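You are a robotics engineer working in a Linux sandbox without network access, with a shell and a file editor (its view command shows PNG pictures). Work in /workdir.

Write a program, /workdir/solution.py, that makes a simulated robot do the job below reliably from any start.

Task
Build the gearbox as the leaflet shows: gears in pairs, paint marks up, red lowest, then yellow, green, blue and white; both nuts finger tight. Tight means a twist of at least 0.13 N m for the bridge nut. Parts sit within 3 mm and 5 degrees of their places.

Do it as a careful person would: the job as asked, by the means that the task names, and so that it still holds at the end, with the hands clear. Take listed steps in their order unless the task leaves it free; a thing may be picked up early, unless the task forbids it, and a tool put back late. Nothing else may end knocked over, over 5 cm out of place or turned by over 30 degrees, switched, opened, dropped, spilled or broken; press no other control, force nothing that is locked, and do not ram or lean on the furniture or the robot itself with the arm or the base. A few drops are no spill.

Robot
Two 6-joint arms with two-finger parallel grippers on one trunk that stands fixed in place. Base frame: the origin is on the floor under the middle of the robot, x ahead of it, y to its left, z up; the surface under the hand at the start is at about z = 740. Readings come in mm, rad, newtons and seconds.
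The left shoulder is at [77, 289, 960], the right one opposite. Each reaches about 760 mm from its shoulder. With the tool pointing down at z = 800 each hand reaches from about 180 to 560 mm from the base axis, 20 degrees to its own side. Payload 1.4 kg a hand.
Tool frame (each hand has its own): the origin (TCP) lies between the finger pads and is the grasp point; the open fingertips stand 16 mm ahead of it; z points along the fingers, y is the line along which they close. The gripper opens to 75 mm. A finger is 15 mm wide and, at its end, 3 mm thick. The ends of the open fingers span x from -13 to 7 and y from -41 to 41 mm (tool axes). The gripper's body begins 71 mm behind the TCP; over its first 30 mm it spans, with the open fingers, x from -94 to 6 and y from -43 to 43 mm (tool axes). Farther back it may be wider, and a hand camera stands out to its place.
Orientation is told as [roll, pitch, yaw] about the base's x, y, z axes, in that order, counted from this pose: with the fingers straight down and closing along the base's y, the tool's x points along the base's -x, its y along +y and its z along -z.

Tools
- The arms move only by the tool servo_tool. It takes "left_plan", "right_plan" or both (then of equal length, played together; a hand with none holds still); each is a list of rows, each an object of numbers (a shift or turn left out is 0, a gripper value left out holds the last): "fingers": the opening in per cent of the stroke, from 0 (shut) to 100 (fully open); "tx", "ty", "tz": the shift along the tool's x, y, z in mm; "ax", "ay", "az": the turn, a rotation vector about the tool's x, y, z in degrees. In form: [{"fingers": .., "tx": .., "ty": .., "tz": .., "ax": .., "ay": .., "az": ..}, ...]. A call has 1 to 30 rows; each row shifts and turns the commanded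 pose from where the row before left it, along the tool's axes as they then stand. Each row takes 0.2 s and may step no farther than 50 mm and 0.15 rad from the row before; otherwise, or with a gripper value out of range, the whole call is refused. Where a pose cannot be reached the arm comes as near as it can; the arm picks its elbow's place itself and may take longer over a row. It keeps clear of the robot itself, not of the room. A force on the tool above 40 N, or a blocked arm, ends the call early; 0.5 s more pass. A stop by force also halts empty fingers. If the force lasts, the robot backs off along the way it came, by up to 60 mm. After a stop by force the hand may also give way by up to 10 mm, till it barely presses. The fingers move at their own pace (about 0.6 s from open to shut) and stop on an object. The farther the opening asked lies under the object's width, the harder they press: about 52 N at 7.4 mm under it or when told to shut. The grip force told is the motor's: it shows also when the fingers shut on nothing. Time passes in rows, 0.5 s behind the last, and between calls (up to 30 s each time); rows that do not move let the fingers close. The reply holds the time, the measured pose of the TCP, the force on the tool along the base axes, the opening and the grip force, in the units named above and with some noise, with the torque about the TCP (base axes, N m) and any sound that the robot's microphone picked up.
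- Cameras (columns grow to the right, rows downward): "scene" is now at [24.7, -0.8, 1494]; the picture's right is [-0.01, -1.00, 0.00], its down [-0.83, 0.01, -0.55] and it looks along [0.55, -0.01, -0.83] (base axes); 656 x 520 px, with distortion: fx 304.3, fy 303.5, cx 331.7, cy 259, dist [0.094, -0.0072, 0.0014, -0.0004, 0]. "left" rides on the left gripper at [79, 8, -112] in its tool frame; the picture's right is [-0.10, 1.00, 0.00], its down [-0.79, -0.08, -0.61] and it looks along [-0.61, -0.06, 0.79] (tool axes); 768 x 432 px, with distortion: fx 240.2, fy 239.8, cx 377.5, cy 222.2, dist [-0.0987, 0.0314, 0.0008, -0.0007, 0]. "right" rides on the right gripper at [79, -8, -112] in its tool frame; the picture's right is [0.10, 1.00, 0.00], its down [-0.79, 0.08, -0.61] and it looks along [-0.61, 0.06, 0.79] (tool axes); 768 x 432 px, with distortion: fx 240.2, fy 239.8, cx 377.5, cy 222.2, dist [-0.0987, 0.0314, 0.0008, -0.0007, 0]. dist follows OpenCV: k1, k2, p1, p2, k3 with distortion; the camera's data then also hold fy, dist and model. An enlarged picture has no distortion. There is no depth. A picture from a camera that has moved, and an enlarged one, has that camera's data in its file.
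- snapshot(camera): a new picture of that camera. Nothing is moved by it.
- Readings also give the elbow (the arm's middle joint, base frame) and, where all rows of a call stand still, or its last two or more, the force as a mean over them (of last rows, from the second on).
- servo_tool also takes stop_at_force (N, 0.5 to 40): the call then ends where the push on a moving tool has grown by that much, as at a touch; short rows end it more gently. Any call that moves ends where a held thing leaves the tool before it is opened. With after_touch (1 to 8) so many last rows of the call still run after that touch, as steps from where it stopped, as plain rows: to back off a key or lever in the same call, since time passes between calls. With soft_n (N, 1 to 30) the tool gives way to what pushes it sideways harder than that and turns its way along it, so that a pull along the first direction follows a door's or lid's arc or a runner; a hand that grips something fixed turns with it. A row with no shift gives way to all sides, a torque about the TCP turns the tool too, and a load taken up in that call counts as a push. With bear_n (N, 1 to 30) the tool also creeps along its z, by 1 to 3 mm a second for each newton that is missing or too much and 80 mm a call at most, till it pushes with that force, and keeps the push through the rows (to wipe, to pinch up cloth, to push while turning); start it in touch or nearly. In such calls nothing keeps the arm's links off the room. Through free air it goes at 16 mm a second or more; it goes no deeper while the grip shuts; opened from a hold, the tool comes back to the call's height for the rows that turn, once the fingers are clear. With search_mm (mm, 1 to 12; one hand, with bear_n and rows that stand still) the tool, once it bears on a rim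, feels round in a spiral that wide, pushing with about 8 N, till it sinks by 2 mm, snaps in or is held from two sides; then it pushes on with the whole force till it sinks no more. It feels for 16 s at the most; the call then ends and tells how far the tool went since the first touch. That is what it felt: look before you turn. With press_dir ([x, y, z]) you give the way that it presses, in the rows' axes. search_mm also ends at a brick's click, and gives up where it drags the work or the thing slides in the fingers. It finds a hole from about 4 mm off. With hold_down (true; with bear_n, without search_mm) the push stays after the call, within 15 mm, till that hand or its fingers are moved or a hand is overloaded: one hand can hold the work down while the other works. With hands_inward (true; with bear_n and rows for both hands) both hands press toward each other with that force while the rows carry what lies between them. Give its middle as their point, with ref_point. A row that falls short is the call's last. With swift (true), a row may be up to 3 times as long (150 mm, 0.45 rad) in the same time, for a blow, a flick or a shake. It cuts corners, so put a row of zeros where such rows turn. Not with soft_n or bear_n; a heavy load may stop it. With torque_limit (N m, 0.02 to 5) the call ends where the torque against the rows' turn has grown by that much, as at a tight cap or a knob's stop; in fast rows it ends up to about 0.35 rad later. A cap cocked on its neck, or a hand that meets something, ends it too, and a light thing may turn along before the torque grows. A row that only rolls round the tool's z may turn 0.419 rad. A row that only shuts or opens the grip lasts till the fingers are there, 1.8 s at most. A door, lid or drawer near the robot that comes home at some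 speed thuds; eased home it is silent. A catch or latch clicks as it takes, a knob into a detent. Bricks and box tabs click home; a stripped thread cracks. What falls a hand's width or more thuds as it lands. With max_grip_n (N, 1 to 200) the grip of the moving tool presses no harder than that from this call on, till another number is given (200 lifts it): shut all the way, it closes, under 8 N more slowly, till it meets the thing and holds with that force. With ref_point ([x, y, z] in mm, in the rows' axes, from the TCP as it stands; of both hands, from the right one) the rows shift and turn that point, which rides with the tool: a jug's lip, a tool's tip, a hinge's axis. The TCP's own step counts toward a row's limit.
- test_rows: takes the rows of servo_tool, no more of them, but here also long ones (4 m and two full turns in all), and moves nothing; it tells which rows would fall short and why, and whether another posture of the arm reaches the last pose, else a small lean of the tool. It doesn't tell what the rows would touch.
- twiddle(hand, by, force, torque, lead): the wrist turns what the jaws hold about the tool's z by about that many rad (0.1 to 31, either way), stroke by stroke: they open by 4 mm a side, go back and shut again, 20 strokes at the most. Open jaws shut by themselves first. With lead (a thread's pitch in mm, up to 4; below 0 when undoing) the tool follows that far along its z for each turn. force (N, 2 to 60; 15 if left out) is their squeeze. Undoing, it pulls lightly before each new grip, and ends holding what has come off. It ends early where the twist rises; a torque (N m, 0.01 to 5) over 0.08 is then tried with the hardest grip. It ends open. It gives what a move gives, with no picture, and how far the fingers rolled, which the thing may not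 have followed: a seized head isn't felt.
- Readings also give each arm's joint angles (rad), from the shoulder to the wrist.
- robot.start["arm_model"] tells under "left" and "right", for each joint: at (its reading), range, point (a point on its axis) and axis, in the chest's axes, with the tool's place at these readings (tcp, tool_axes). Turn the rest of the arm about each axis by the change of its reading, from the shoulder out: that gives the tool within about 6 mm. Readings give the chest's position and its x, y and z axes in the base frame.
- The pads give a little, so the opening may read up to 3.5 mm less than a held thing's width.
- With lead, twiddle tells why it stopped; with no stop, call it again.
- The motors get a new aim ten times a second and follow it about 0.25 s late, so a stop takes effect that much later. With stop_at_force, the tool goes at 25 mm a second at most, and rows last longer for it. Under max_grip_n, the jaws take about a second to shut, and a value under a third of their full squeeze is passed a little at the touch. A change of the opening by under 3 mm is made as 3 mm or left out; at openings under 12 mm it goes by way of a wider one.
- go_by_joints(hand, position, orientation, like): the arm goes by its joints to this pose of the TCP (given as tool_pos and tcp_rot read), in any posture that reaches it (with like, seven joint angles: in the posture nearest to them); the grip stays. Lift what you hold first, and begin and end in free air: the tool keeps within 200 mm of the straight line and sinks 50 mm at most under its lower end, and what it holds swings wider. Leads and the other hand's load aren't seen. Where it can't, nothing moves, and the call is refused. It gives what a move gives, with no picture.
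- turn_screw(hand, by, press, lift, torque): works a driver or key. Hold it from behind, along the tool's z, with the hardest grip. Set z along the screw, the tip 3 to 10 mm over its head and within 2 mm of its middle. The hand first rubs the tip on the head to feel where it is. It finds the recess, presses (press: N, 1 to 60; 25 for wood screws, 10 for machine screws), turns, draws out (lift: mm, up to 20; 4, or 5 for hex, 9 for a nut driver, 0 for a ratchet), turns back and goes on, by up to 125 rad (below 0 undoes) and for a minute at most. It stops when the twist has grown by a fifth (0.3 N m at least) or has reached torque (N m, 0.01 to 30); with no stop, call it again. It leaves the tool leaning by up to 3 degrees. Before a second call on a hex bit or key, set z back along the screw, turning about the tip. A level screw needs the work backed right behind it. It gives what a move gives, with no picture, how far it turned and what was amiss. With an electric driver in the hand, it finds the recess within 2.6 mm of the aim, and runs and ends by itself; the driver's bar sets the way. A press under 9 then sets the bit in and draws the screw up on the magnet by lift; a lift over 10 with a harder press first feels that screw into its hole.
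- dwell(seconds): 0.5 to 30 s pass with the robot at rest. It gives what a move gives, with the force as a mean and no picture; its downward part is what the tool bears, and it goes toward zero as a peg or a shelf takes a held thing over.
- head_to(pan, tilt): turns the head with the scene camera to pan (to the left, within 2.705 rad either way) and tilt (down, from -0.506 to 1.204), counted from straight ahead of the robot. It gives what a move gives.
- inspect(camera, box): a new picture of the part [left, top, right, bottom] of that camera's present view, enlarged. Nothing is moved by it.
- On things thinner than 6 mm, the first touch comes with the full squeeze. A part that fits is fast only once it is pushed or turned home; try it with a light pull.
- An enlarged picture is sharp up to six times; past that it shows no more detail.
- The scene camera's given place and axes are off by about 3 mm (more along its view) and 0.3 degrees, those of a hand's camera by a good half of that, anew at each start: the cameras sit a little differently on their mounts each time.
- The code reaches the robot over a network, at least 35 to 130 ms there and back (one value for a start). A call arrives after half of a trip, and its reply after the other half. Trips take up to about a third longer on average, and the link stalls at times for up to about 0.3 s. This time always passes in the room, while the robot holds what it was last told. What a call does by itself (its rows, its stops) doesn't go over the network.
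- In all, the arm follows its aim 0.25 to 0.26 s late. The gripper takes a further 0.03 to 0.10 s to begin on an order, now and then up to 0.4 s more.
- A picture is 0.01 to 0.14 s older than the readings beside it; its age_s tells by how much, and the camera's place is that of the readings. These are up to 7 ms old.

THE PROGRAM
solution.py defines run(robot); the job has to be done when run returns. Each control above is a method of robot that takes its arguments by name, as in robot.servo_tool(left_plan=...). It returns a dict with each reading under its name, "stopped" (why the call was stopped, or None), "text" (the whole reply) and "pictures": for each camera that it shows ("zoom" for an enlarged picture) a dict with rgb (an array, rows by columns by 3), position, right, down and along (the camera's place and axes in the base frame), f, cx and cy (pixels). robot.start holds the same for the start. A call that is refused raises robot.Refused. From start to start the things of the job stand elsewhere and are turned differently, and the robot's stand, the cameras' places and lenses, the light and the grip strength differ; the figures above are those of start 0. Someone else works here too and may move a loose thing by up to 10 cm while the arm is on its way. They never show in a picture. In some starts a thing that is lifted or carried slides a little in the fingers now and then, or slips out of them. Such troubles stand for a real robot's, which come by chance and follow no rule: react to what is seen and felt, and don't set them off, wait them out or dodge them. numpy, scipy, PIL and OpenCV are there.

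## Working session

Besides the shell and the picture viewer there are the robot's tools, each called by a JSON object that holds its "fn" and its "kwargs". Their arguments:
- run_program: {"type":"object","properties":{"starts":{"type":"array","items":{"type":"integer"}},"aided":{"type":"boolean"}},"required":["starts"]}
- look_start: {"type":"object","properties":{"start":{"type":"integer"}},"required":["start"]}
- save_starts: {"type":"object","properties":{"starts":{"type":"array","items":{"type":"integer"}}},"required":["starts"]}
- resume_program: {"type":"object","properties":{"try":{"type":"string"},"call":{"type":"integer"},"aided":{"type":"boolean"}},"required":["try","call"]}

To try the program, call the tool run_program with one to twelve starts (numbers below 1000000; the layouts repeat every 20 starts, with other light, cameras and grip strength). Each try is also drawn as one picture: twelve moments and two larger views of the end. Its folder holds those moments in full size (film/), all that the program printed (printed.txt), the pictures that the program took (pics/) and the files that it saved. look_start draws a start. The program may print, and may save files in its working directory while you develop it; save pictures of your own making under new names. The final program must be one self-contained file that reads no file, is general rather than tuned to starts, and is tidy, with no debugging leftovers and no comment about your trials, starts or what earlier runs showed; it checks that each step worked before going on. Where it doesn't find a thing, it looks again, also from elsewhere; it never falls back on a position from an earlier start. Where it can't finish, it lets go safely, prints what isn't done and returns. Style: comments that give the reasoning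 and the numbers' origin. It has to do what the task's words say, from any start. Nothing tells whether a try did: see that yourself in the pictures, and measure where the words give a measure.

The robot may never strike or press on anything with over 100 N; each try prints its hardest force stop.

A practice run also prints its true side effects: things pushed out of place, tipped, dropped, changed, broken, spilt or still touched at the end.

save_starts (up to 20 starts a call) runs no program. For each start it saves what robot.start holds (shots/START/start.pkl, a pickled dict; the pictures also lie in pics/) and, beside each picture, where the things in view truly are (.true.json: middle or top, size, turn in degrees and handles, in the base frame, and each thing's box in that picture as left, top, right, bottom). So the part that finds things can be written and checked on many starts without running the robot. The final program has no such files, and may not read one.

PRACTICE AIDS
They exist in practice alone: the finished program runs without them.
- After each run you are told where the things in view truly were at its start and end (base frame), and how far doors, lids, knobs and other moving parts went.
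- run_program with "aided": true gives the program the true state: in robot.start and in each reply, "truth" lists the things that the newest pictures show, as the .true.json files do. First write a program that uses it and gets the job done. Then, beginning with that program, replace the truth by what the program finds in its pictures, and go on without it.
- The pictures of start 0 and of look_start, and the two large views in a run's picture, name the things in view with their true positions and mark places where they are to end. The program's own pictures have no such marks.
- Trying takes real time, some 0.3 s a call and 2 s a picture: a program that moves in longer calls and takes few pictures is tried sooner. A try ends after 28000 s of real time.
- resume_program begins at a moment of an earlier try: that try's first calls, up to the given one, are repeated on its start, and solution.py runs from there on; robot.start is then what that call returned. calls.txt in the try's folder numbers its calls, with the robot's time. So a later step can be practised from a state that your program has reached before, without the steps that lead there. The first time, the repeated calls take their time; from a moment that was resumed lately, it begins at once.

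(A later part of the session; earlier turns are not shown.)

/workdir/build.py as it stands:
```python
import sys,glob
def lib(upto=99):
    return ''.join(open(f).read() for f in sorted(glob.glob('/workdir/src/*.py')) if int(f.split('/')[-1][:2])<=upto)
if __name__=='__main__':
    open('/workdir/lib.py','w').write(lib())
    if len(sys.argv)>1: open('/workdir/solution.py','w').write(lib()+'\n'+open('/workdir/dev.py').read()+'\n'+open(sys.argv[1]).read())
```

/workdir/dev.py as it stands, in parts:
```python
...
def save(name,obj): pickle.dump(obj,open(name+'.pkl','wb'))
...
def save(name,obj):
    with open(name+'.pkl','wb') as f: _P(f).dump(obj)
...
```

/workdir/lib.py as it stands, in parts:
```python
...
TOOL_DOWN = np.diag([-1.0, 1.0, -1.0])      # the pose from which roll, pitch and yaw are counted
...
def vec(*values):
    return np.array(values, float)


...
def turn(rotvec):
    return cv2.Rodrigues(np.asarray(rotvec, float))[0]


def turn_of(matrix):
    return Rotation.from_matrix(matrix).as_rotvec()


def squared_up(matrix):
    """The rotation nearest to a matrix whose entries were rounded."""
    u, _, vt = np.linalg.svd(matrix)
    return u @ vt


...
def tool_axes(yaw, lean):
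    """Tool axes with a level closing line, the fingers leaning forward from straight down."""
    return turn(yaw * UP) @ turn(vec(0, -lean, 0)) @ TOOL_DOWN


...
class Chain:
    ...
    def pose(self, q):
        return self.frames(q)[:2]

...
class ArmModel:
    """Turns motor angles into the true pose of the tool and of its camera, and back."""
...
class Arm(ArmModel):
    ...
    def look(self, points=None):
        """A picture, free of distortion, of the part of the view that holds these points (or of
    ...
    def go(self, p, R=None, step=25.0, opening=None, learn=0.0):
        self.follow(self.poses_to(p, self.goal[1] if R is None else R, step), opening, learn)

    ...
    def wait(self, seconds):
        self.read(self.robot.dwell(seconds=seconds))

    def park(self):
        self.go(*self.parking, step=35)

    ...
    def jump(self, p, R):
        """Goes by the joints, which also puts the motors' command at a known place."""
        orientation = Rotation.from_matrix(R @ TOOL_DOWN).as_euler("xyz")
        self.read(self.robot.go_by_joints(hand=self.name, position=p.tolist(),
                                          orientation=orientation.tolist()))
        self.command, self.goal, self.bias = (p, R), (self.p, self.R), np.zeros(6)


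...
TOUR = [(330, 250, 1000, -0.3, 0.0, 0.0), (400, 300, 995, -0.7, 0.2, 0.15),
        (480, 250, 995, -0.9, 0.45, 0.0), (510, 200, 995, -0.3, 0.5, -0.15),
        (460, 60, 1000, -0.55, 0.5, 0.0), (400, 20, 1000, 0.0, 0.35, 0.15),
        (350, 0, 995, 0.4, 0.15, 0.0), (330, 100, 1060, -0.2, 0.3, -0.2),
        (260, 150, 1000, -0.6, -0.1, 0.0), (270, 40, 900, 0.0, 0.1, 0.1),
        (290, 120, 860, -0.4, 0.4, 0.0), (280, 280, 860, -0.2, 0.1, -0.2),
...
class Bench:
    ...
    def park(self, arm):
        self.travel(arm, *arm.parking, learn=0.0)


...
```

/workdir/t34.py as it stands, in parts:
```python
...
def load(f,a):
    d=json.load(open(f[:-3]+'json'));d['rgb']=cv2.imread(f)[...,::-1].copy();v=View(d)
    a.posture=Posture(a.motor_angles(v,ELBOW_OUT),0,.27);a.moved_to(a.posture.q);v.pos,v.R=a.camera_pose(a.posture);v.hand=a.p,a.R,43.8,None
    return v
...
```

```bash
cd /workdir && cat src/70_steps* src/75_nuts* src/90_job* dev.py; cat e0.py
```

```text
# ------------------------------------------------------------------------------------------------
# The leaflet's steps.
# ------------------------------------------------------------------------------------------------
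def sight(arm, part, prior):
    """Measures a part again where it should be."""
    pose, view = observe(arm, part.shape, prior)
    if pose.support < 0.25:
        raise Trouble(f"the {part.name} is not to be seen where it should be")
    part.pose = pose
    return pose


def halo(point, radius):
    return point + radius * heading(np.arange(8) * np.pi / 4)


def nudges(R):
    """Offsets for repeated tries: a camera errs most along its line of sight."""
    return np.outer((0, 0, 2, -2, 3.5), unit(R[:, 0] * [1, 1, 0]))


def set_shaft(bench, shaft):
    """Stands a shaft in its bearing."""
    bearing = next(bearing for bearing in bench.kit.bearings if bearing.bore == shaft.bore)
    over = lambda height: bearing.pose.p + (SHAFT_LENGTH + height) * UP
    arm, R_pick, R = plan(bench, shaft, over(0), (35, 0, -26))
    pick(bench, arm, shaft, upright_grip(shaft, R_pick), lift=45)
    for nudge in nudges(R):
        bench.travel(arm, *arm.held.tool_for(over(38), UP, R))
        sight(arm, bearing, bearing.pose.loosened((4, 4, 0.3), 0.005))
        check_hold(arm)
        line_up(arm, over(0) + nudge, R, 12, 5)
        if lower(arm, over(-13) + nudge, R, 3) < 8:
            break
        arm.go(*arm.held.tool_for(over(38), UP, R), step=8)
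        check_hold(arm)
    else:
        raise Trouble(f"the {shaft.name} does not enter its bearing")
    lower(arm, over(-25), R, 4)
    release(arm)
    shaft.pose = Pose(over(SHAFT_TOP - SHAFT_LENGTH - BEARING_TOP))
    arm.go(arm.goal[0] + 50 * UP, step=10)
    sight(arm, shaft, shaft.pose.loosened((2, 2, 1), 0.02))
    bench.park(arm)


def thread_ring(bench, ring):
    """Puts a collar, gear or sleeve onto its shaft."""
    kit = bench.kit
    shaft, bearing = (next(p for p in parts if p.bore == ring.bore) for parts in (kit.shafts, kit.bearings))
    stack = sum(r.height for r in kit.rings[:kit.rings.index(ring) + 1] if r.bore == ring.bore)
    seat = BEARING_TOP + stack - SHAFT_TOP
    # Heights of the ring's top over the shaft's: where it clears the studs, and where it is let go,
    # since the gripper's body would come down on the shafts and posts.
    high, low = ring.height + 22, max(seat + 1, -50)
    arm, R_pick, R = plan(bench, ring, shaft.pose.p, (high, 0, low))
    pick(bench, arm, ring, upright_grip(ring, R_pick), lift=25)
    for nudge in nudges(R):
        bench.travel(arm, *vantage(bench, arm, shaft.pose.p + high * UP, R, halo(shaft.pose.p, shaft.bore + 4)))
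        top = sight(arm, shaft, Pose(at_height(shaft.pose.p, SHAFT_TOP), shaft.pose.R, (3, 3, 1), 0.02))
        check_hold(arm)
        arm.go(*arm.held.tool_for(top.p + (high - 4) * UP, UP, R), step=15, learn=0.6)
        line_up(arm, top.p + nudge, R, ring.height + 11, ring.height + 4)
        if lower(arm, top.p + nudge + max(low, ring.height - 18) * UP, R, 3) < 11:
            break
        arm.go(*arm.held.tool_for(top.p + high * UP, UP, R), step=8)
    else:
        raise Trouble(f"the {ring.name} does not go onto its shaft")
    lower(arm, top.p + low * UP, R, 8)
    release(arm)
    ring.pose = Pose(top.p + seat * UP)
    arm.go(arm.goal[0] + (ring.height + 12 - low) * UP, step=15)
    on_shaft = Shape(ring.shape.rims, [*ring.shape.tubes, (-1, ring.bore + 1, 0, -seat)], silhouettes=False)
    ring.pose = observe(arm, on_shaft, ring.pose.loosened(1.5, 0.01))[0]
    note('seated', ring.pose.p - top.p - seat * UP)  # DEV
    bench.park(arm)


def bar_grip(pose, way, lean, skew=0.0):
    """Where the tool goes to take the bridge across its middle, facing its small bush (way 1) or
    its large one (-1).  The jaws turn it into line with a hand that comes askew."""
    x, y, _ = way * pose.R[:, 1]
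    R = tool_axes(np.arctan2(y, x) + skew, lean)
    return pose.point(BRIDGE_MIDDLE - 10.7 * UP) - R @ FINGER_CORNER, R


def skew_opening(skew):
    """The pads touch the bridge over 18 mm; 5 mm are left free on each side."""
    return (BRIDGE_SIZE[0] + 18 * abs(np.sin(skew))) / np.cos(skew) + 10


def plan_bridge(bench, seat):
    """An arm and a grip that reach both the bridge and its seat, with as little skew as will do."""
    bridge, options = bench.kit.bridge, []
    others = bench.cylinders(bridge)
    for arm, lean in product(bench.arms, (0.55, 0.65, 0.75)):
        # The hand comes from its own side; the wrist cannot turn it round.
        way = 1 if arm.side * seat.R[1, 1] < 0 else -1
        if clearance(arm, column(bar_grip(seat, way, lean), (50, 0)), 54, others) < 0:
            continue
        for skew in np.arange(-0.45, 0.46, 0.075):
            turned = bridge.pose.at(BRIDGE_MIDDLE)
            turned.R = turn(skew * UP) @ turned.R
            room = min(ROOMY, distance(placed(points_of(bridge), turned.point(-BRIDGE_MIDDLE), turned.R), others),
                       clearance(arm, column(bar_grip(bridge.pose, way, lean, skew), (HOVER, 15, 0)),
                                 skew_opening(skew), others))
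            options.append((room - 20 * abs(skew) - 3 * lean, room, arm, way, lean, skew))
    if not options or max(option[1] for option in options) < 0:
        raise Trouble("no hand has room and reach for the bridge")
    note('plan', max(options, key=lambda option: option[0]))  # DEV
    return max((option for option in options if option[1] >= 0), key=lambda option: option[0])[2:]


def sight_seat(arm, seat):
    """Measures the bridge's seat by the two studs: its place by the nearer, its line by both."""
    tops = {}
    for y in STUD_AT.values():
        prior = Pose(at_height(seat.point((0, y, 0)), STUD_TOP), shift=(3, 3, 1), tilt=0.005)
        tops[y] = observe(arm, STUD_SHAPE, prior)[0]
        if tops[y].support < 0.25:
            raise Trouble("a stud is not to be seen where it should be")
    x, y, _ = tops[STUD_AT[THIN]].p - tops[STUD_AT[THICK]].p
    R, near = turn(np.arctan2(-x, y) * UP), min(tops, key=lambda y: np.trace(tops[y].cov[:3, :3]))
    note('studs apart', np.hypot(x, y))  # DEV
    return Pose(tops[near].p + R @ vec(0, -near, SHOULDER + 12 - STUD_TOP), R)


def lower_bridge(arm, seat, height):
    """Sends the bridge to this height over its seat; returns at what height its higher end is seen."""
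    lower(arm, seat.p + height * UP, seat.R @ arm.held.pose.R.T, 3)
    check_hold(arm)
    leads = arm.held.part.leads
    note('height', (arm.held.pose.moved(arm.p, arm.R).point(leads) - seat.point(leads))[:, 2])  # DEV
    return np.max((arm.held.pose.moved(arm.p, arm.R).point(leads) - seat.point(leads))[:, 2])


def set_bridge(bench, bridge):
    """Lays the bridge over the studs and shafts."""
    seat = bench.base()
    seat.p = at_height(seat.p, SHOULDER + 12)
    arm, way, lean, skew = plan_bridge(bench, seat)
    pick(bench, arm, bridge, lambda pose: bar_grip(pose, way, lean, skew), 35, skew_opening(skew))
    axes = lambda: seat.R @ arm.held.pose.R.T
    rise = STUD_TOP - SHOULDER
    for attempt in range(4):
        studs = np.vstack([halo(seat.point((0, y, rise - 12)), 10) for y in STUD_AT.values()])
        bench.travel(arm, *vantage(bench, arm, seat.p + (rise + 18) * UP, axes(), studs))
        seat = sight_seat(arm, seat)
        for shaft in bench.kit.shafts:  # DEV
            note('lean', (observe(arm, shaft.shape, Pose(at_height(shaft.pose.p, SHAFT_TOP), shaft.pose.R, (3, 3, 1), 0.02))[0].p - seat.point((0, SHAFT_AT[shaft.bore], 0))))  # DEV
        check_hold(arm)
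        arm.go(*arm.held.tool_for(seat.p + (rise + 16) * UP, UP, axes()), step=15, learn=0.6)
        line_up(arm, seat.p, axes(), rise + 11, rise + 4)
        # It has to pass the studs' tips freely.  The shafts may lean and bind in the bushes; the soft
        # arm pushes with some 0.3 N for each mm that it is sent under the seat.
        if lower_bridge(arm, seat, rise - 9) < rise - 4 and any(
                lower_bridge(arm, seat, height) < 2.5 for height in (-3, -15, -28)):
            break
        arm.go(*arm.held.tool_for(seat.p + (rise + 18) * UP, UP, axes()), step=5)
    else:
        raise Trouble("the bridge does not go onto its seat")
    arm.go(*arm.held.tool_for(seat.p, UP, axes()), step=5)
    release(arm)
    bridge.pose = seat
    arm.go(arm.goal[0] + 35 * UP, step=10)
    bench.park(arm)


# ------------------------------------------------------------------------------------------------
# The nuts.  At the studs' height the wrist cannot point straight down, which twiddle would need, so
# the leaning hand swings round the stud, a third of a turn at a time.
# ------------------------------------------------------------------------------------------------
SWING = 2 * np.pi / 3 + 0.1      # with a little to spare, so that each stroke finds a pair of flats
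NUT_SEAT = SHOULDER + 12 + NUT_HEIGHT
# Stops on torque count what lies beyond the joints' friction.  0.13 N m is asked; the jaws would be
# wedged open by the nut's corners at about 0.6.
TOUCH_TORQUE, TIGHT_TORQUE = 0.15, 0.35


def plan_strokes(bench, nut, top):
    """An arm, the least lean at which it can swing round a stud, and the yaw where a swing begins."""
    others, yaws = bench.cylinders(nut), np.arange(-2.2, 2.21, 0.1)
    span = int(np.ceil(SWING / 0.1)) + 3
    for lean, arm in product(LEANS, bench.arms):
        free = [clearance(arm, column(grip_pose(nut, tool_axes(yaw, lean), top), (25, -3)), nut.width + 10,
                          others) > 2 for yaw in yaws]
        middles = yaws[np.convolve(free, np.ones(span), "same") == span]
        if len(middles):
            note('plan', arm.name, lean, np.degrees(middles[[0, -1]]))  # DEV
            return arm, lean, np.median(middles) + SWING / 2
    raise Trouble("no hand can swing round the stud")


def pass_over(bench, nut, taker, lean):
    """Has the other hand bring a nut to a spot where the taker reaches it."""
    others = bench.cylinders(nut)
    for point in sorted(free_spots(bench, nut), key=lambda point: abs(point[1])):
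        if approach(taker, nut, lean, others, point)[0] > 6:
            arm, R_pick, R = plan(bench, nut, point, (HOVER, 0))
            pick(bench, arm, nut, upright_grip(nut, R_pick), lift=25)
            return set_down(bench, arm, point, R)
    raise Trouble(f"there is no spot to pass the {nut.name} over")


def start_nut(bench, nut, top, arm, lean, yaw):
    """Puts a nut on the tip of a stud, which goes 6 mm into it before the threads meet."""
    if approach(arm, nut, lean, bench.cylinders(nut))[0] < 0:
        pass_over(bench, nut, arm, lean)
    room, R_pick = approach(arm, nut, lean, bench.cylinders(nut))
    if room < 0:
        raise Trouble(f"the {arm.name} hand has no room to take the {nut.name}")
    pick(bench, arm, nut, upright_grip(nut, R_pick), lift=25)
    R = tool_axes(yaw, lean)
    for nudge in nudges(R):
        bench.travel(arm, *vantage(bench, arm, top + 25 * UP, R, halo(top, 8)))
        tip = observe(arm, STUD_TIP, Pose(at_height(top, STUD_TOP), shift=(3, 3, 1), tilt=0.005))[0]
        if tip.support < 0.25:
            raise Trouble("a stud is not to be seen where it should be")
        top = tip.p
        check_hold(arm)
        arm.go(*arm.held.tool_for(top + 25 * UP, UP, R), step=15, learn=0.6)
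        line_up(arm, top + nudge / 2 + NUT_HEIGHT * UP, R, 9, 3)
        if lower(arm, top + nudge / 2 + 4 * UP, R, 2) > 4.5:
            feel(arm, top + nudge / 2 + 3 * UP, R, 2)
        check_hold(arm)
        pose = arm.held.pose.moved(arm.p, arm.R)
        note('nut on', pose.p - top, np.degrees(turn_of(pose.R)))  # DEV
        if pose.p[2] < top[2] + NUT_HEIGHT - 4 and pose.axis[2] > np.cos(0.1):
            nut.pose = Pose(at_height(top, pose.p[2]), turn(yaw_of(pose.R) * UP))
            arm.held, arm.posture.load = None, 0.0
            return
        arm.go(*arm.held.tool_for(top + 25 * UP, UP, R), step=5)
    raise Trouble(f"the {nut.name} does not go onto its stud")


def stroke(arm, nut, lean, last, torque, pace):
    """Turns the gripped nut clockwise to this yaw of the hand, at `pace` rad a row, bearing down a
    little.  Returns how far the hand got, and whether the torque stopped it."""
    first = yaw_of(arm.goal[1])
    count = min(int((first - last) / pace) + 1, 26)          # one call: each has its own zero torque
    turns = min(first - last, count * pace) * np.arange(1, count + 1) / count
    stopped = False
    try:
        arm.follow([grip_pose(nut, tool_axes(first - angle, lean), nut.pose.p - (1 + PITCH * angle / (2 * np.pi)) * UP)
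                    for angle in turns], torque_limit=torque)
    except Trouble:
        stopped = "torque" in arm.reply["stopped"]
    angle = first - yaw_of(arm.R)
    nut.pose = Pose(nut.pose.p - PITCH * angle / (2 * np.pi) * UP, turn(-angle * UP) @ nut.pose.R)
    note('stroke %.0f' % np.degrees(angle), arm.torque, arm.gap, arm.reply['stopped'])  # DEV
    return angle, stopped


def regrip(arm, nut, lean, yaw):
    """Lets go of a nut on its stud, swings back to this yaw, and takes it by the next flats."""
    def swing_to(last):
        first = yaw_of(arm.goal[1])
        arm.follow([grip_pose(nut, tool_axes(first + t * (last - first), lean), nut.pose.p)
                    for t in eased(int(abs(last - first) / 0.12) + 1)], learn=0.5)

    flats = lambda: yaw - (yaw - yaw_of(nut.pose.R)) % nut.shape.period
    arm.set_fingers(nut.width + 10)
    swing_to(flats())
    sight(arm, nut, Pose(nut.pose.p, nut.pose.R, 1.5, 0.03, 0.1))
    if abs(wrap(yaw_of(nut.pose.R) - yaw_of(arm.R), nut.shape.period)) > 0.12:
        swing_to(flats())
    arm.settle(2)
    arm.set_fingers(0)
    if not nut.width - 4 < arm.gap < nut.width + 3:
        raise Trouble(f"the fingers did not get hold of the {nut.name}")


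def fit_nut(bench, nut):
    """Screws a nut onto its stud, and tightens it."""
    top = at_height(bench.kit.bridge.pose.point((0, list(STUD_AT.values())[bench.kit.nuts.index(nut)], 0)), STUD_TOP)
    arm, lean, yaw = plan_strokes(bench, nut, top)
    start_nut(bench, nut, top, arm, lean, yaw - 0.1)
    # The nut has 9 mm to go, which takes 18 strokes.  Once it has touched, slow strokes tighten it,
    # till one is stopped by the torque after hardly more than the pads' and the wrist's give.
    touched = False
    for _ in range(36):
        angle, stopped = stroke(arm, nut, lean, yaw - SWING, *((TIGHT_TORQUE, 0.03) if touched else (TOUCH_TORQUE, 0.1)))
        if touched and stopped and angle < 0.6:
            break
        regrip(arm, nut, lean, yaw)
        note('nut', nut.pose.p - top, np.degrees(turn_of(nut.pose.R)))  # DEV
        touched = stopped or touched and nut.pose.p[2] < NUT_SEAT + 2
    else:
        raise Trouble(f"the {nut.name} does not get tight")
    arm.set_fingers(nut.width + 10)
    sight(arm, nut, Pose(nut.pose.p, nut.pose.R, 1.5, 0.03, 0.3))
    note('nut', nut.pose.p - top, np.degrees(turn_of(nut.pose.R)))  # DEV
    arm.go(arm.goal[0] + HOVER * UP, step=10)
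    bench.park(arm)
    if nut.pose.p[2] > NUT_SEAT + 3:
        raise Trouble(f"the {nut.name} is stuck above its seat")


# ------------------------------------------------------------------------------------------------
# The job.
# ------------------------------------------------------------------------------------------------
def withdraw(bench, arm):
    """Gets a hand out of the work after a trouble, and what it still holds back onto the mat."""
    arm.read(bench.robot.dwell(seconds=1))
    if arm.held and arm.gap > arm.held.part.width - 4:
        part = arm.held.part
        R = tool_axes(yaw_of(arm.R), np.arccos(-arm.R[2, 2]))
        point = part.pose.p
        if norm((arm.p - point)[:2]) > 30:
            arm.go(arm.goal[0] + 20 * UP, step=8)
            R = approach(arm, part, np.arccos(-arm.R[2, 2]), bench.cylinders(part))[1]
            bench.travel(arm, *arm.held.tool_for(point + HOVER * UP, UP, R))
        lower(arm, point, R, 3)
        release(arm)
    elif not arm.held and arm.gap < 70:
        arm.set_fingers(max(arm.gap, 17) + 10)
    arm.held, arm.posture.load = None, 0.0
    arm.go(arm.goal[0] + 40 * UP, step=10)
    bench.park(arm)


def run(robot):
    bench = Bench(robot)
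    kit = bench.kit
    steps = [(step, part) for step, parts in ((set_shaft, kit.shafts), (thread_ring, kit.rings),
                                               (set_bridge, [kit.bridge]), (fit_nut, kit.nuts)) for part in parts]
    bench.prepare()
    work(bench, steps)


def work(bench, steps):
    for step, part in steps:
        for attempt in range(4):
            note('==', part.name, '%.0f' % time.process_time())  # DEV
            checkpoint(bench, 'cp')  # DEV
            try:
                step(bench, part)
                break
            except Trouble as trouble:
                note('TROUBLE', trouble); print(part.name, str(trouble)[:70]); checkpoint(bench, 'cp')  # DEV
                for arm in bench.arms:
                    if norm(arm.p - arm.parking[0]) > 30:
                        note('at', arm.p, 'from', part.pose.p, 'gap', arm.gap); print(arm.p - part.pose.p, arm.gap)  # DEV
                        withdraw(bench, arm)
                bench.survey([part])
        else:
            print("not done:", part.name)
            return
    print("done")
import pickle, time, os
def save(name,obj): pickle.dump(obj,open(name+'.pkl','wb'))
np.set_printoptions(precision=2,suppress=True,linewidth=170)
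def dump_arms(arms):
    return {a.name:{k:v for k,v in a.__dict__.items() if k not in('robot',)} for a in arms}
def load_arms(robot,d):
    out=[]
    for h in ('left','right'):
        a=Arm.__new__(Arm);a.__dict__.update(d[h]);a.robot=robot;a.read(robot.start) if h+'_tool_pos' in robot.start else None;out.append(a)
    return out
import io
class _P(pickle.Pickler):
    def persistent_id(s,o):
        if type(o).__name__=='Robot' or type(o).__name__=='Spy': return 'robot'
    def reducer_override(s,o):
        if isinstance(o,type) or not (type(o).__name__ in globals() and globals()[type(o).__name__] is type(o)) or type(o).__module__.split('.')[0] in('numpy','scipy'): return NotImplemented
        d=dict(o.__dict__)
        if type(o).__name__=='View': d.pop('image')
        return (dict,(),None,None,iter([('__cls__',type(o).__name__),('d',d)]))
def save(name,obj):
    with open(name+'.pkl','wb') as f: _P(f).dump(obj)
def restore(path,robot=None):
    u=pickle.Unpickler(open(path,'rb'));u.persistent_load=lambda i:robot;memo={}
    def conv(o):
        if id(o) in memo: return memo[id(o)]
        if isinstance(o,dict) and '__cls__' in o:
            c=globals()[o['__cls__']];n=c.__new__(c);memo[id(o)]=n
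            n.__dict__.update({k:conv(v) for k,v in o['d'].items()})
            if o['__cls__']=='View': n.image=n.rgb.astype(np.float32)
            return n
        if isinstance(o,dict): return {k:conv(v) for k,v in o.items()}
        if isinstance(o,(list,tuple)): return type(o)(conv(v) for v in o)
        return o
    o=u.load();return conv(o)
def cube(c,r): return np.array(c)+r*np.array([[i,j,k] for i in(-1,1) for j in(-1,1) for k in(-1,1)])
def overlay(v,items,s=1.0,text=''):
    im=v.rgb[...,::-1].copy()
    for shape,pose in items:
        for u in visible_edges(shape,v,pose.p,pose.R)[1]: cv2.circle(im,tuple(np.int32(np.round(u*16))),16,(255,0,255),-1,cv2.LINE_AA,4)
    if s!=1: im=cv2.resize(im,None,fx=s,fy=s,interpolation=cv2.INTER_AREA)
    cv2.putText(im,text,(3,14),0,0.5,(0,255,0));return im
def rim_misses(shape,v,pose):
    out=[]
    for rim in shape.rims:
        one=Shape([rim],shape.tubes,silhouettes=False);P,u,n,f=visible_edges(one,v,pose.p,pose.R)
        if len(P)<8: out.append(np.nan);continue
        m,c=nearest_edges(v,u,n,f,max(.4*v.scale(pose.p),1.3))
        ctr=pose.point([0,sum(rim[3:]),rim[1]]);k=np.sum((v.project(P+0.01*unit(P-ctr))-u)*n,1)/0.01
        w=c*k*k;out.append(np.sum(c*k*m)/w.sum())
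    return np.array(out)

_N=[0]
def note(*a):
    with open('log.txt','a') as f: print(*a,file=f)
_observe=observe
def observe(arm,shape,prior,turns=((0,0,0),)):
    pose,view=_observe(arm,shape,prior,turns);_N[0]+=1
    os.makedirs('obs',exist_ok=True)
    cv2.imwrite('obs/%03d.jpg'%_N[0],overlay(view,[(shape,pose)],0.5,'%d %.2f'%(_N[0],pose.support)))
    note('  obs',_N[0],'%.2f'%pose.support,pose.p,'d',pose.p-prior.p,np.degrees(turn_of(pose.R)),'t %.0f'%arm.reply['clock'])
    return pose,view
def st(a,t=''): note('  ',t,'err',a.p-a.goal[0],'rot',np.degrees(turn_of(a.R@a.goal[1].T)),'F',a.force,'gap',a.gap)
def checkpoint(bench,name):
    t=bench.robot.dwell(seconds=0.5)['clock']
    if name=='cp': name='cp%d'%t
    save(name,bench);note('checkpoint',name)
def fresh(b):
    k=Kit()
    for p,o in zip(k.parts,b.kit.parts): p.pose=o.pose
    b.kit=k
    if not hasattr(b,'spots'): b.spots=[at_height(r.pose.p,MAT) for r in restore('/workdir/runs/020_start6/prepared.pkl').kit.rings]
    return b
def trace():
    old=Arm.play
    def play(a,rows,**o):
        try: old(a,rows,**o)
        finally:
            extra=[l for l in a.reply['text'].split('\n') if not l.startswith(('right_','left_','chest','head','clock'))]
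            note('     play',len(rows),'q',np.round(a.posture.q,2),'bias',np.round(1e3*a.bias),'err',a.p-a.goal[0],'F',a.force,a.gap,extra)
    Arm.play=play
_restore=restore
def restore(path,robot=None):
    b=_restore(path,robot)
    for a in getattr(b,'arms',()):
        if not hasattr(a,'command'): a.command=a.chain.pose(a.aim)
    return b
```

```bash
cd /workdir && python3 build.py && ls shots | head -30 && cat > t_m.py <<'E'
from lib import *
import pickle,glob
np.set_printoptions(precision=2,suppress=True,linewidth=170)
for s in range(0,20,2):
    st=pickle.load(open(f'shots/{s}/start.pkl','rb'))
    for n in('left','right'):
        m=ArmModel(n,st)
        told=Rotation.from_euler("xyz", st[n+"_tcp_rot"]).as_matrix() @ TOOL_DOWN
        p=np.array(st[n+'_tool_pos'])
        q=np.array(st[n+'_joint angles'])[m.chain.moving]
        print(s,n,m.mount[0],told.T@(m.lens.pos-p),'tcp',m.chain.tcp-p,'q',1e3*(q-m.chain.q0),np.array(st['chest position']))
print(st['arm_model']['left'], st['pictures']['left'].keys())
E
python3 t_m.py; cat e24.py; cat off.py | head -30
```

```text
0
1
10
11
12
13
14
15
16
17
18
19
2
3
4
5
6
7
8
9
0 left [  78.79    8.49 -111.94] [  78.71    8.3  -111.84] tcp [ 0.1 -0.1 -0.1] q [-1.12 -0.08  0.76 -0.83  0.28  0.24] [  0.   0. 960.]
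0 right [  78.91   -7.86 -111.81] [  78.83   -7.88 -111.86] tcp [0.  0.1 0. ] q [ 0.17 -1.16 -0.61  1.14 -0.16  0.36] [  0.   0. 960.]
2 left [  78.59    8.25 -111.92] [  78.53    8.36 -112.07] tcp [0.  0.1 0.1] q [-0.67  0.6   0.02 -0.79 -0.77 -0.78] [ -0.1  -0.1 960.1]
2 right [  79.14   -7.98 -111.89] [  79.37   -7.72 -111.9 ] tcp [-0.1  0.3  0.1] q [-0.1  -0.78  0.96 -1.33  0.36  0.62] [ -0.1  -0.1 960.1]
4 left [  79.49    7.43 -112.08] [  79.77    7.33 -111.93] tcp [-0.2 -0.1 -0.1] q [ 0.89  0.3  -0.22 -0.74  0.3   0.48] [  0.    0.1 960.1]
4 right [  79.05   -7.75 -111.92] [  78.9    -7.61 -111.95] tcp [0.1 0.1 0. ] q [-0.25  0.45 -0.44 -0.3  -0.67  0.45] [  0.    0.1 960.1]
6 left [  78.3     7.2  -111.83] [  78.23    7.17 -111.78] tcp [ 0.   0.  -0.1] q [ 0.59 -0.46 -1.19 -0.18 -0.59  0.43] [ -0.2   0.  959.9]
6 right [  78.98   -7.84 -111.74] [  78.72   -8.04 -111.88] tcp [ 0.2 -0.1  0.1] q [-0.12  0.66  0.25 -0.67 -0.07  0.33] [ -0.2   0.  959.9]
8 left [  78.15    7.85 -111.9 ] [  78.05    7.87 -111.9 ] tcp [0.1 0.1 0. ] q [ 0.72  0.7  -0.66  0.47 -1.02  0.26] [ -0.    0.1 959.9]
8 right [  79.02   -8.07 -111.9 ] [  79.04   -8.16 -111.96] tcp [-0.1 -0.1  0. ] q [ 0.32  0.58  0.29  0.77 -0.46 -0.66] [ -0.    0.1 959.9]
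10 left [  78.88    6.67 -111.79] [  78.87    6.64 -112.07] tcp [-0.1  0.   0.2] q [-0.16  0.26 -0.47 -0.35 -0.36  0.4 ] [  0.1   0.  960. ]
10 right [  78.87   -7.7  -111.78] [  78.79   -7.74 -111.83] tcp [0. 0. 0.] q [-1.17  0.87  0.5   0.27  0.71  0.1 ] [  0.1   0.  960. ]
12 left [  79.59    8.27 -112.05] [  79.53    8.33 -112.2 ] tcp [0.  0.2 0.1] q [ 0.48  0.48  0.31  0.18  0.43 -0.48] [  0.1   0.1 959.9]
12 right [  78.98   -7.71 -111.69] [  78.87   -7.73 -111.6 ] tcp [ 0.1  0.  -0.1] q [-0.56  1.02  0.7  -0.45  0.53 -0.47] [  0.1   0.1 959.9]
14 left [  79.42    8.08 -112.03] [  79.71    8.08 -111.87] tcp [-0.2  0.  -0.1] q [ 0.14  1.18  0.05  0.02 -0.05  0.22] [ -0.2   0.2 960. ]
14 right [  78.9    -7.81 -111.95] [  78.69   -8.06 -112.12] tcp [ 0.1 -0.1  0.1] q [-0.91 -0.44 -0.89 -0.3   0.53 -0.12] [ -0.2   0.2 960. ]
16 left [  79.32    8.44 -111.68] [  79.54    8.52 -111.66] tcp [-0.2  0.1  0. ] q [-1.1  -0.13 -0.85 -0.01  0.05 -0.84] [ -0.1   0.1 959.9]
16 right [  78.82   -7.71 -111.79] [  78.68   -7.62 -111.82] tcp [0.1 0.1 0. ] q [-0.27 -0.37 -0.52  0.68  0.1  -0.96] [ -0.1   0.1 959.9]
18 left [  79.34    8.33 -111.85] [  79.15    8.39 -111.82] tcp [ 0.1  0.1 -0.1] q [-0.92 -0.26 -0.16 -0.82 -0.36  0.63] [ -0.1  -0.  960. ]
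18 right [  78.94   -7.9  -112.07] [  78.96   -7.71 -112.06] tcp [0.  0.2 0. ] q [ 1.   -1.12 -0.24  0.55  0.43 -1.14] [ -0.1  -0.  960. ]
{'at': [-0.52308, 0.09826, 0.0, 1.68616, 1.35682, 1.58336, -0.52063], 'range': [[-2.58309, 3.01942], [-1.53589, 2.05949], [0.0, 0.0], [0.03491, 3.05433], [-1.53589, 1.53589], [0.03491, 3.10669], [-2.05949, 2.05949]], 'point': [[60.0, 300.0, -40.9], [77.3, 310.0, 0.0], [77.3, 310.0, 0.0], [99.8, 322.9, 262.7], [318.2, 448.9, 269.4], [352.4, 468.6, 195.4], [318.0, 449.3, 160.1]], 'axis': [[0.0, 0.0, -1.0], [-0.4995, 0.8663, 0.0], [0.0, 0.0, 0.0], [-0.4995, 0.8663, 0.0], [-0.4995, 0.8663, 0.0], [0.8663, 0.4995, 0.0004], [0.0059, -0.0111, 0.9999]], 'slides': [False, False, False, False, False, False, False], 'tcp': [273.2, 450.6, 29.4], 'tool_axes': [[-1.0, -0.0024, 0.0059], [-0.0024, 0.9999, 0.0111], [-0.0059, 0.0111, -0.9999]]} dict_keys(['position', 'right', 'down', 'along', 'f', 'cx', 'cy', 'fy', 'dist', 'model', 'age_s', 'rgb'])
def run(robot):
    b=restore('/workdir/runs/029_start29/cp993.pkl',robot)
    for a,poses in zip(b.arms,([((350,0,830),-1.32,.15),((350,0,830),0,.15),((440,300,830),0,.3),((470,70,980),-.9,.4),((470,70,980),.4,.4)],[((350,0,830),1.32,.15),((470,-130,980),1.3,.3),((470,-130,980),-.6,.3)])):
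        a.jump(*a.parking)
        for p,yaw,lean in poses:
            b.travel(a,vec(*p),tool_axes(yaw,lean));a.wait(.5);q1=a.posture.q;p1=a.p;r=a.reply
            r2=robot.inspect(camera=a.name,box=[300,100,500,220]);v=View(r2['pictures']['zoom']);q2=a.motor_angles(v,q1)
            told=np.array(r[a.name+'_tool_pos']);qj=np.array(r[a.name+'_joint angles'])[a.chain.moving]
            note(a.name,p,yaw,'joints-told',a.chain.pose(qj)[0]-told,'read-told',a.chain.pose(q1)[0]-told,'pic-told',a.chain.pose(q2)[0]-told,'dq',1e3*(q2-q1),1e3*(qj-q1),'has',(a.name+'_tool_pos') in r2)
        b.park(a)
    note(r2.keys(),robot.start.keys())
exec(open('/workdir/lib.py').read()+open('/workdir/dev.py').read())
import glob,json,sys
from plot import *
def bgr(v): return (v.rgb if hasattr(v,'rgb') else np.clip(v,0,255).astype(np.uint8))[...,::-1].copy()
def last(name): return sorted(glob.glob('/workdir/runs/*/'+name))[-1]
TRUE={t['name']:t for t in json.load(open('/workdir/shots/0/pics/000_scene.true.json'))['things']}
def draw(im,v,P,col=(255,0,255),closed=False,s=1):
    uv=(v.project(P)+0.5)*s-0.5
    cv2.polylines(im,[np.int32(np.round(uv.reshape(-1,2)*16))],closed,col,1,cv2.LINE_AA,4)
def circ(c,r,n=60): return np.array(c,float)+r*heading(np.linspace(0,2*np.pi,n))
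```

```bash
cd /workdir && ls runs | tail -8; cat runs/036*/log.txt
```

```text
029_start29
030_start24
031_start29
032_start29
033_start29
034_start29
035_start29
036_start29
left (350, 0, 830) -1.32 joints-told [-0.07 -0.32  0.07] read-told [-0.01 -0.02 -0.  ] pic-told [ 1.16  0.01 -0.18] dq [-1.48  3.   -4.23  1.29  1.2  -1.68] [ 0.36  0.01 -0.32 -0.36 -0.4   0.68] has False
left (350, 0, 830) 0 joints-told [ 0.14 -0.18  0.19] read-told [ 0.   -0.02  0.01] pic-told [-0.37 -0.18 -0.52] dq [ 1.23  0.71  0.95 -0.91  1.16  1.57] [ 0.11 -0.15 -0.49 -0.05  0.32  0.6 ] has False
left (440, 300, 830) 0 joints-told [-0.27  0.08 -0.12] read-told [-0.01  0.01  0.01] pic-told [-0.32 -0.12 -0.5 ] dq [ 0.38  0.15  2.1  -2.03  0.17  0.44] [-0.14 -0.03  0.43  0.44 -0.01 -0.44] has False
left (470, 70, 980) -0.9 joints-told [ 0.05 -0.02 -0.24] read-told [-0.01 -0.   -0.02] pic-told [ 0.61  0.46 -0.31] dq [-0.83  1.35 -1.   -0.27  1.86 -0.1 ] [ 0.23  0.36  0.24 -0.39  0.78  0.02] has False
left (470, 70, 980) 0.4 joints-told [-0.24  0.1   0.38] read-told [-0.03  0.02  0.  ] pic-told [-0.49 -0.16 -0.32] dq [ 0.98 -1.04  2.91 -0.88  0.57  1.49] [ 0.19 -1.04  0.23  0.59  0.19 -0.32] has False
right (350, 0, 830) 1.32 joints-told [ 0.57 -0.11  0.13] read-told [0.04 0.01 0.  ] pic-told [-0.02  0.24 -0.22] dq [ 0.84 -0.14  1.23 -2.12  0.94  0.01] [-0.94  0.15 -0.75 -0.17  0.45 -0.3 ] has False
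right (470, -130, 980) 1.3 joints-told [-0.22  0.19 -0.19] read-told [0.   0.01 0.  ] pic-told [-0.4   0.27 -0.14] dq [ 1.05 -2.97  5.44 -3.72  0.63  1.32] [0.66 0.29 0.24 0.38 0.24 0.04] has False
right (470, -130, 980) -0.6 joints-told [-0.02  0.06 -0.02] read-told [0.02 0.01 0.01] pic-told [-0.05 -0.03  0.07] dq [-0.55 -1.66  2.54 -1.86 -1.42 -0.29] [ 0.08  0.16 -0.15  0.16 -0.16 -0.09] has False
dict_keys(['stopped', 'text', '3.44 times; it has an f, cx and cy of its own', 'pictures']) dict_keys(['stopped', 'text', 'clock', 'left_tool_pos', 'left_tcp_rot', 'left_ft_force', 'left_mean force', 'left_torque', 'left_finger_gap', 'left_gripper_force', 'left_joint angles', 'left_elbow', 'right_tool_pos', 'right_tcp_rot', 'right_ft_force', 'right_mean force', 'right_torque', 'right_finger_gap', 'right_gripper_force', 'right_joint angles', 'right_elbow', 'chest position', 'chest axes', 'head pan, tilt', 'pictures', 'arm_model'])
```

```bash
cd /workdir && cat > e25.py <<'E'
def run(robot):
    b=Bench(robot);out=[]
    for a in b.arms: a.jump(*a.parking)
    for a in b.arms:
        for x,y,z,yaw,lean,roll in TOUR[:9]+[(400,100,1000,-1.3,.2,0),(400,100,1000,0,.2,0),(400,100,1000,1.0,.2,0)]:
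            a.go(vec(x,a.side*y,z),tool_axes(a.side*yaw,lean)@turn(vec(a.side*roll,0,0)),step=35)
            r1=a.reply
            p1=robot.inspect(camera=a.name,box=[300,100,500,220])['pictures']['zoom']
            a.wait(.5);r2=a.reply
            p2=robot.snapshot(camera=a.name)
            k=lambda d:{q:v for q,v in d.items() if q not in('rgb','pictures')}
            out.append((a.name,k(r1),k(p1),k(r2),k(p2['pictures'][a.name]),k(p2)))
        a.park()
    pickle.dump((out,{n:k(p) for n,p in robot.start['pictures'].items()},k(robot.start)),open('d.pkl','wb'))
E
python3 build.py e25.py
```

```text
(no output)
```

{"fn": "run_program", "kwargs": {"starts": [10]}}

```text
start 10: the program ran to its end; ended at 105 s after 100 calls; force stops 0; side effects: none; picture: runs/037_start10/film.png
truly, at the start (base frame, mm): thin gear shaft middle [590.0, 225.0, 829.0], turned -90.0 degrees; small thrust collar middle [360.0, 65.0, 756.0], turned -90.0 degrees; red marked bright gear middle [495.0, 240.0, 761.0], turned -90.0 degrees; yellow marked bright gear middle [375.0, 150.0, 761.0], turned -90.0 degrees; green marked bright gear middle [585.0, 150.0, 761.0], turned -90.0 degrees; blue marked bright gear middle [485.0, 160.0, 761.0], turned -90.0 degrees; white marked bright gear middle [390.0, 250.0, 761.0], turned -90.0 degrees; small shaft sleeve middle [355.0, 0.0, 758.0], turned -90.0 degrees; thick gear shaft middle [590.0, -295.0, 829.0], turned -90.0 degrees; large thrust collar middle [360.0, -125.0, 756.0], turned -90.0 degrees; red marked dark gear middle [375.0, -225.0, 761.0], turned -90.0 degrees; yellow marked dark gear middle [510.0, -355.0, 761.0], turned -90.0 degrees; green marked dark gear middle [490.0, -235.0, 761.0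], turned -90.0 degrees; blue marked dark gear middle [395.0, -345.0, 761.0], turned -90.0 degrees; white marked dark gear middle [587.0, -210.0, 761.0], turned -90.0 degrees; large shaft sleeve middle [355.0, -60.0, 758.0], turned -90.0 degrees
truly, at the end (base frame, mm): thin gear shaft middle [590.0, 225.0, 829.0], turned -90.0 degrees; small thrust collar middle [360.0, 65.0, 756.0], turned -90.0 degrees; red marked bright gear middle [495.0, 240.0, 761.0], turned -90.0 degrees; yellow marked bright gear middle [375.0, 150.0, 761.0], turned -90.0 degrees; green marked bright gear middle [585.0, 150.0, 761.0], turned -90.0 degrees; blue marked bright gear middle [485.0, 160.0, 761.0], turned -90.0 degrees; white marked bright gear middle [390.0, 250.0, 761.0], turned -90.0 degrees; small shaft sleeve middle [355.0, 0.0, 758.0], turned -90.0 degrees; thick gear shaft middle [590.0, -295.0, 829.0], turned -90.0 degrees; large thrust collar middle [360.0, -125.0, 756.0], turned -90.0 degrees; red marked dark gear middle [375.0, -225.0, 761.0], turned -90.0 degrees; yellow marked dark gear middle [510.0, -355.0, 761.0], turned -90.0 degrees; green marked dark gear middle [490.0, -235.0, 761.0], turned -90.0 degrees; blue marked dark gear middle [395.0, -345.0, 761.0], turned -90.0 degrees; white marked dark gear middle [587.0, -210.0, 761.0], turned -90.0 degrees; large shaft sleeve middle [355.0, -60.0, 758.0], turned -90.0 degrees
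```

```bash
cd /workdir && cat > t_m.py <<'E'
from lib import *
import pickle,glob
np.set_printoptions(precision=2,suppress=True,linewidth=200)
out,pics,start=pickle.load(open('runs/037_start10/d.pkl','rb'))
def rel(n,r,p):
    told=Rotation.from_euler("xyz", r[n+"_tcp_rot"]).as_matrix() @ TOOL_DOWN
    R=squared_up(np.array([p["right"],p["down"],p["along"]]).T)
    return told.T@(np.array(p['position'])-r[n+'_tool_pos']), told.T@R
for n in ('left','right'):
    m0,R0=rel(n,start,pics[n]);print(n,m0,pics[n]['position'],pics[n]['right'])
    for name,r1,p1,r2,p2,r3 in out:
        if name!=n: continue
        a,Ra=rel(n,r1,p1);b,Rb=rel(n,r2,p2)
        print(a,1e3*turn_of(Ra@R0.T),b,1e3*turn_of(Rb@R0.T),np.array(r2[n+'_tool_pos'])-r1[n+'_tool_pos'],np.array(r2[n+'_tcp_rot']),np.array(p2['position'])-p1['position'])
print(r3.keys())
E
python3 t_m.py
```

```text
left [  78.87    6.64 -112.07] [ 194.   453.5 1100.5] [0.1  1.   0.02]
[  78.75    6.9  -111.87] [ 0.65 -0.49  1.4 ] [  78.78    7.   -111.77] [ 0.62 -0.79  1.66] [ 0.  -0.1  0.1] [-0.  -0.  -0.3] [0. 0. 0.]
[  78.62    7.52 -111.79] [ 1.93 -0.86  0.24] [  78.69    7.45 -111.79] [ 1.7  -1.04  0.14] [0.1 0.1 0. ] [-0.15 -0.2  -0.69] [0.  0.1 0. ]
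[  78.6     6.99 -111.66] [0.83 0.62 1.24] [  78.65    6.97 -111.56] [ 1.96  0.39 -0.31] [ 0.  -0.1  0.1] [ 0.   -0.45 -0.9 ] [ 0.  -0.1  0. ]
[  78.86    6.65 -111.85] [ 0.92 -1.87  1.74] [  78.82    6.48 -111.91] [0.22 0.01 0.45] [ 0.1 -0.1  0.2] [ 0.15 -0.51 -0.3 ] [0. 0. 0.]
[  78.81    7.13 -111.56] [ 2.5  -0.38  0.33] [  78.67    7.32 -111.61] [1.05 0.39 0.22] [-0.1 -0.2 -0.2] [ 0.   -0.51 -0.55] [ 0.2  0.1 -0.1]
[  79.14    6.94 -111.69] [-0.35 -0.52  0.38] [  79.1     7.02 -111.79] [-0.12 -0.62  0.67] [ 0.  -0.1  0. ] [-0.16 -0.35  0.  ] [0.  0.  0.1]
[  79.31    6.99 -111.85] [ 0.63 -2.34  1.18] [  79.41    6.92 -111.77] [-0.05 -2.49  1.36] [ 0.  -0.1  0.1] [-0.01 -0.15  0.4 ] [-0.1 -0.1  0. ]
[  79.14    6.67 -111.78] [0.85 0.84 0.93] [  79.08    6.58 -111.88] [ 1.63 -1.22  0.56] [-0.4  0.6 -0.7] [ 0.19 -0.3  -0.2 ] [-0.1  0.2 -0.2]
[  78.13    7.22 -112.08] [ 1.54 -0.29  0.35] [  78.12    7.22 -111.98] [ 1.55 -0.23  0.2 ] [0.  0.1 0. ] [ 0.01  0.1  -0.59] [ 0.   0.1 -0.1]
[  77.71    8.27 -111.65] [ 0.2  -1.92  3.22] [  78.4     7.79 -111.67] [ 1.14 -1.11  1.11] [ 0.7 -0.6  0.3] [ 0.01 -0.2  -1.3 ] [0.  0.  0.1]
[  79.08    6.71 -112.09] [ 0.17 -1.9   1.03] [  78.95    6.71 -112.27] [ 0.24 -0.    0.87] [0.1 0.  0. ] [-0.01 -0.21 -0.01] [0. 0. 0.]
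[  79.4     7.26 -111.88] [ 0.56 -1.56 -0.33] [  79.54    7.15 -112.01] [ 0.81 -1.66 -0.32] [0.  0.1 0. ] [-0.01 -0.2   1.  ] [ 0.  -0.1  0.1]
right [  78.79   -7.74 -111.83] [ 216.1 -163.3 1103.2] [-0.1   1.    0.01]
[  78.6    -7.73 -111.83] [-0.89  2.26 -0.92] [  79.21   -7.54 -111.59] [ 0.79 -0.67  1.23] [0.3 0.3 0.1] [ 0.  -0.   0.3] [0. 0. 0.]
[  79.44   -7.89 -111.78] [ 1.87 -1.78  0.57] [  79.08   -7.8  -111.74] [-0.02 -0.84  0.96] [ 0.1 -0.4  0. ] [ 0.14 -0.2   0.69] [0.1 0.  0. ]
[  79.37   -7.57 -111.75] [ 1.23 -2.61  0.54] [  79.21   -7.93 -111.81] [-0.71 -0.84  0.27] [0.  0.1 0.1] [-0.   -0.45  0.9 ] [0.1 0.  0. ]
[  79.26   -8.18 -111.75] [-0.48 -0.06 -0.32] [  79.28   -7.92 -111.91] [0.37 0.15 1.17] [ 0.1  0.1 -0.1] [-0.15 -0.51  0.31] [0.  0.1 0. ]
[  79.31   -7.42 -112.11] [ 0.93  0.01 -0.16] [  79.24   -7.57 -112.05] [-0.72 -0.13  0.48] [-0.1  0.1  0. ] [-0.   -0.5   0.55] [0.  0.1 0. ]
[  79.59   -8.05 -111.74] [-0.55 -1.28 -0.06] [  79.61   -7.81 -111.82] [-0.04 -1.54  1.53] [-0.1  0.  -0.1] [ 0.15 -0.35  0.  ] [-0.1  0.   0. ]
[  79.43   -7.31 -112.6 ] [-0.46 -0.    0.16] [  79.25   -7.8  -111.79] [ 0.69 -1.16  0.03] [-0.1  0.8  0.8] [ 0.01 -0.15 -0.4 ] [0.  0.  0.1]
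[  79.21   -7.69 -111.98] [-0.51 -0.91  0.62] [  79.19   -7.59 -112.  ] [-0.35 -0.79  0.75] [ 0.  -0.1  0. ] [-0.19 -0.3   0.19] [0. 0. 0.]
[  79.21   -7.55 -110.92] [0.67 0.22 0.74] [  79.     -7.53 -111.51] [ 0.77 -0.75  0.96] [-0.4 -0.5 -0.7] [-0.01  0.09  0.59] [ 0.  -0.2  0. ]
[  78.91   -7.44 -111.79] [ 0.23 -1.28  0.6 ] [  79.02   -7.56 -111.71] [ 0.37 -1.45 -0.18] [0.1 0.  0.1] [-0.  -0.2  1.3] [ 0.1 -0.1  0. ]
[  79.33   -7.48 -111.5 ] [ 0.82 -0.91  0.15] [  79.33   -7.48 -111.5 ] [ 0.64 -1.04  0.18] [0. 0. 0.] [ 0.  -0.2 -0. ] [0. 0. 0.]
[  79.2    -7.79 -111.52] [ 0.05 -0.76  0.85] [  79.28   -7.74 -111.54] [ 0.6  -0.68  0.67] [ 0.  -0.2 -0.1] [ 0.01 -0.2  -1.  ] [ 0.  -0.1 -0.1]
dict_keys(['stopped', 'text', 'taken'])
```

```bash
cd /workdir && cat >> t_m.py <<'E'
print()
start['pictures']={n:dict(p,rgb=np.zeros((432,768,3),np.uint8)) for n,p in pics.items()}
for n in('left','right'):
    m=ArmModel(n,start);D1=[];D2=[]
    for name,r1,p1,r2,p2,r3 in out:
        if name!=n: continue
        q=np.array(r2[n+'_joint angles'])[m.chain.moving];p,R=m.chain.pose(q)
        d1=R.T@(np.array(r2[n+'_tool_pos'])-p);d2=R.T@(np.array(p2['position'])-p-R@vec(79,8*(1 if n=='left' else -1),-112))
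        D1.append(d1);D2.append(d2);print(n,d1,d2,q,np.array(r2[n+'_elbow']))
    print(np.mean(D1,0),np.mean(D2,0),np.std(D1,0),np.std(D2,0))
E
python3 t_m.py | tail -27
```

```text
left [-0.28 -0.26 -0.35] [-0.38 -1.31 -0.03] [ 0.2   0.17  1.56  1.41  1.57 -0.1 ] [ 125.1  287.  1220. ]
left [-0.3  -0.05  0.15] [-0.69 -0.63  0.29] [-0.04  0.35  1.34  1.41  1.33 -0.74] [ 170.2  304.  1208.1]
left [-0.22 -0.13  0.02] [-0.52 -1.05  0.51] [ 0.06  0.42  1.26  1.16  1.24 -0.79] [ 187.   292.2 1201. ]
left [ 0.02  0.03 -0.01] [-0.06 -1.38  0.17] [ 0.27  0.43  1.27  0.93  1.71 -0.03] [ 186.   265.1 1199.9]
left [-0.46  0.38 -0.2 ] [-0.54 -0.42  0.36] [ 0.54  0.47  1.2   0.97  1.57 -0.01] [ 179.1  228.9 1196.1]
left [ 0.27 -0.06  0.46] [ 0.3  -1.03  0.62] [0.67 0.46 1.18 1.12 1.66 0.62] [ 168.   215.  1196.9]
left [-0.13  0.34 -0.15] [ 0.15 -0.79 -0.02] [0.76 0.63 0.92 1.52 1.71 1.15] [ 186.   179.1 1174.1]
left [-0.35  0.54 -0.29] [-0.24 -1.01 -0.14] [0.73 0.3  1.15 1.53 1.89 0.54] [ 134.1  233.9 1212. ]
left [ 0.28 -0.19  0.17] [-0.59 -1.07  0.18] [0.64 0.17 1.58 1.49 1.57 0.04] [ 112.1  260.8 1219.9]
left [-0.02 -0.31  0.17] [-0.77 -0.4   0.4 ] [ 0.55  0.48  1.12  1.39  1.44 -0.74] [ 182.1  225.  1194.1]
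left [ 0.66 -0.12  0.59] [ 0.59 -1.41  0.3 ] [0.52 0.48 1.12 1.35 1.67 0.5 ] [ 184.2  229.1 1194. ]
left [ 0.26  0.48 -0.14] [ 0.84 -0.24 -0.12] [0.5  0.5  1.09 1.52 1.77 1.5 ] [ 188.1  229.1 1191.8]
[-0.02  0.05  0.04] [-0.16 -0.89  0.21] [0.32 0.29 0.27] [0.5  0.38 0.24]
right [-0.03  0.02  0.1 ] [0.04 0.26 0.43] [ 0.2   0.18  1.55  1.41  1.57 -0.1 ] [ 124.9 -287.  1219.9]
right [-0.36 -0.08 -0.44] [0.06 0.26 0.05] [-0.04  0.34  1.35  1.4   1.33 -0.74] [ 169.  -303.9 1209.1]
right [ 0.13  0.31 -0.38] [ 0.41  0.48 -0.15] [ 0.06  0.42  1.25  1.15  1.25 -0.78] [ 186.9 -292.1 1200.8]
right [-0.36  0.02 -0.44] [ 0.13  0.11 -0.2 ] [ 0.27  0.43  1.27  0.93  1.7  -0.03] [ 186.2 -265.  1198.9]
right [-0.16 -0.35 -0.17] [ 0.23  0.3  -0.13] [ 0.54  0.47  1.2   0.98  1.57 -0.01] [ 178.8 -227.9 1196. ]
right [-0.35  0.21 -0.34] [ 0.22  0.32 -0.18] [0.67 0.46 1.18 1.13 1.66 0.62] [ 168.1 -214.9 1196.9]
right [-0.13 -0.05  0.05] [-0.09  0.19  0.11] [0.76 0.62 0.92 1.53 1.71 1.15] [ 186.1 -179.8 1173.9]
right [-0.24 -0.1   0.22] [0.02 0.47 0.26] [0.73 0.3  1.15 1.54 1.89 0.54] [ 133.  -234.7 1211.8]
right [-0.04  0.09 -0.38] [0.06 0.28 0.21] [0.63 0.17 1.58 1.49 1.57 0.04] [ 112.1 -262.  1219.9]
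right [0.33 0.05 0.16] [0.34 0.57 0.45] [ 0.55  0.49  1.11  1.39  1.44 -0.74] [ 183.  -224.9 1193. ]
right [ 0.11 -0.25  0.4 ] [0.27 0.44 0.76] [0.52 0.48 1.12 1.36 1.67 0.51] [ 184.  -229.1 1193.9]
right [ 0.29  0.01 -0.6 ] [ 0.43  0.15 -0.23] [0.5  0.5  1.09 1.53 1.77 1.5 ] [ 187.8 -229.1 1192. ]
[-0.07 -0.01 -0.15] [0.18 0.32 0.11] [0.23 0.17 0.31] [0.16 0.14 0.3 ]
```

```bash
cd /workdir && cat > e25.py <<'E'
def run(robot):
    b=Bench(robot);out=[]
    for a in b.arms: a.jump(*a.parking)
    for a in b.arms:
        for x,y,z,yaw,lean,roll in TOUR+[(400,100,1000,-1.3,.2,0),(400,100,1000,0,.2,0),(400,100,1000,1.0,.2,0),(470,70,1000,-1.0,.45,0),(470,70,1000,.6,.45,0)]:
            a.go(vec(x,a.side*y,z),tool_axes(a.side*yaw,lean)@turn(vec(a.side*roll,0,0)),step=35)
            q1=a.posture
            a.wait(.5);q2=a.posture
            v=a.look()
            out.append((a,q1,q2,a.posture,v))
        a.park()
    save('d',(b.arms,out))
E
python3 build.py e25.py
```

```text
(no output)
```

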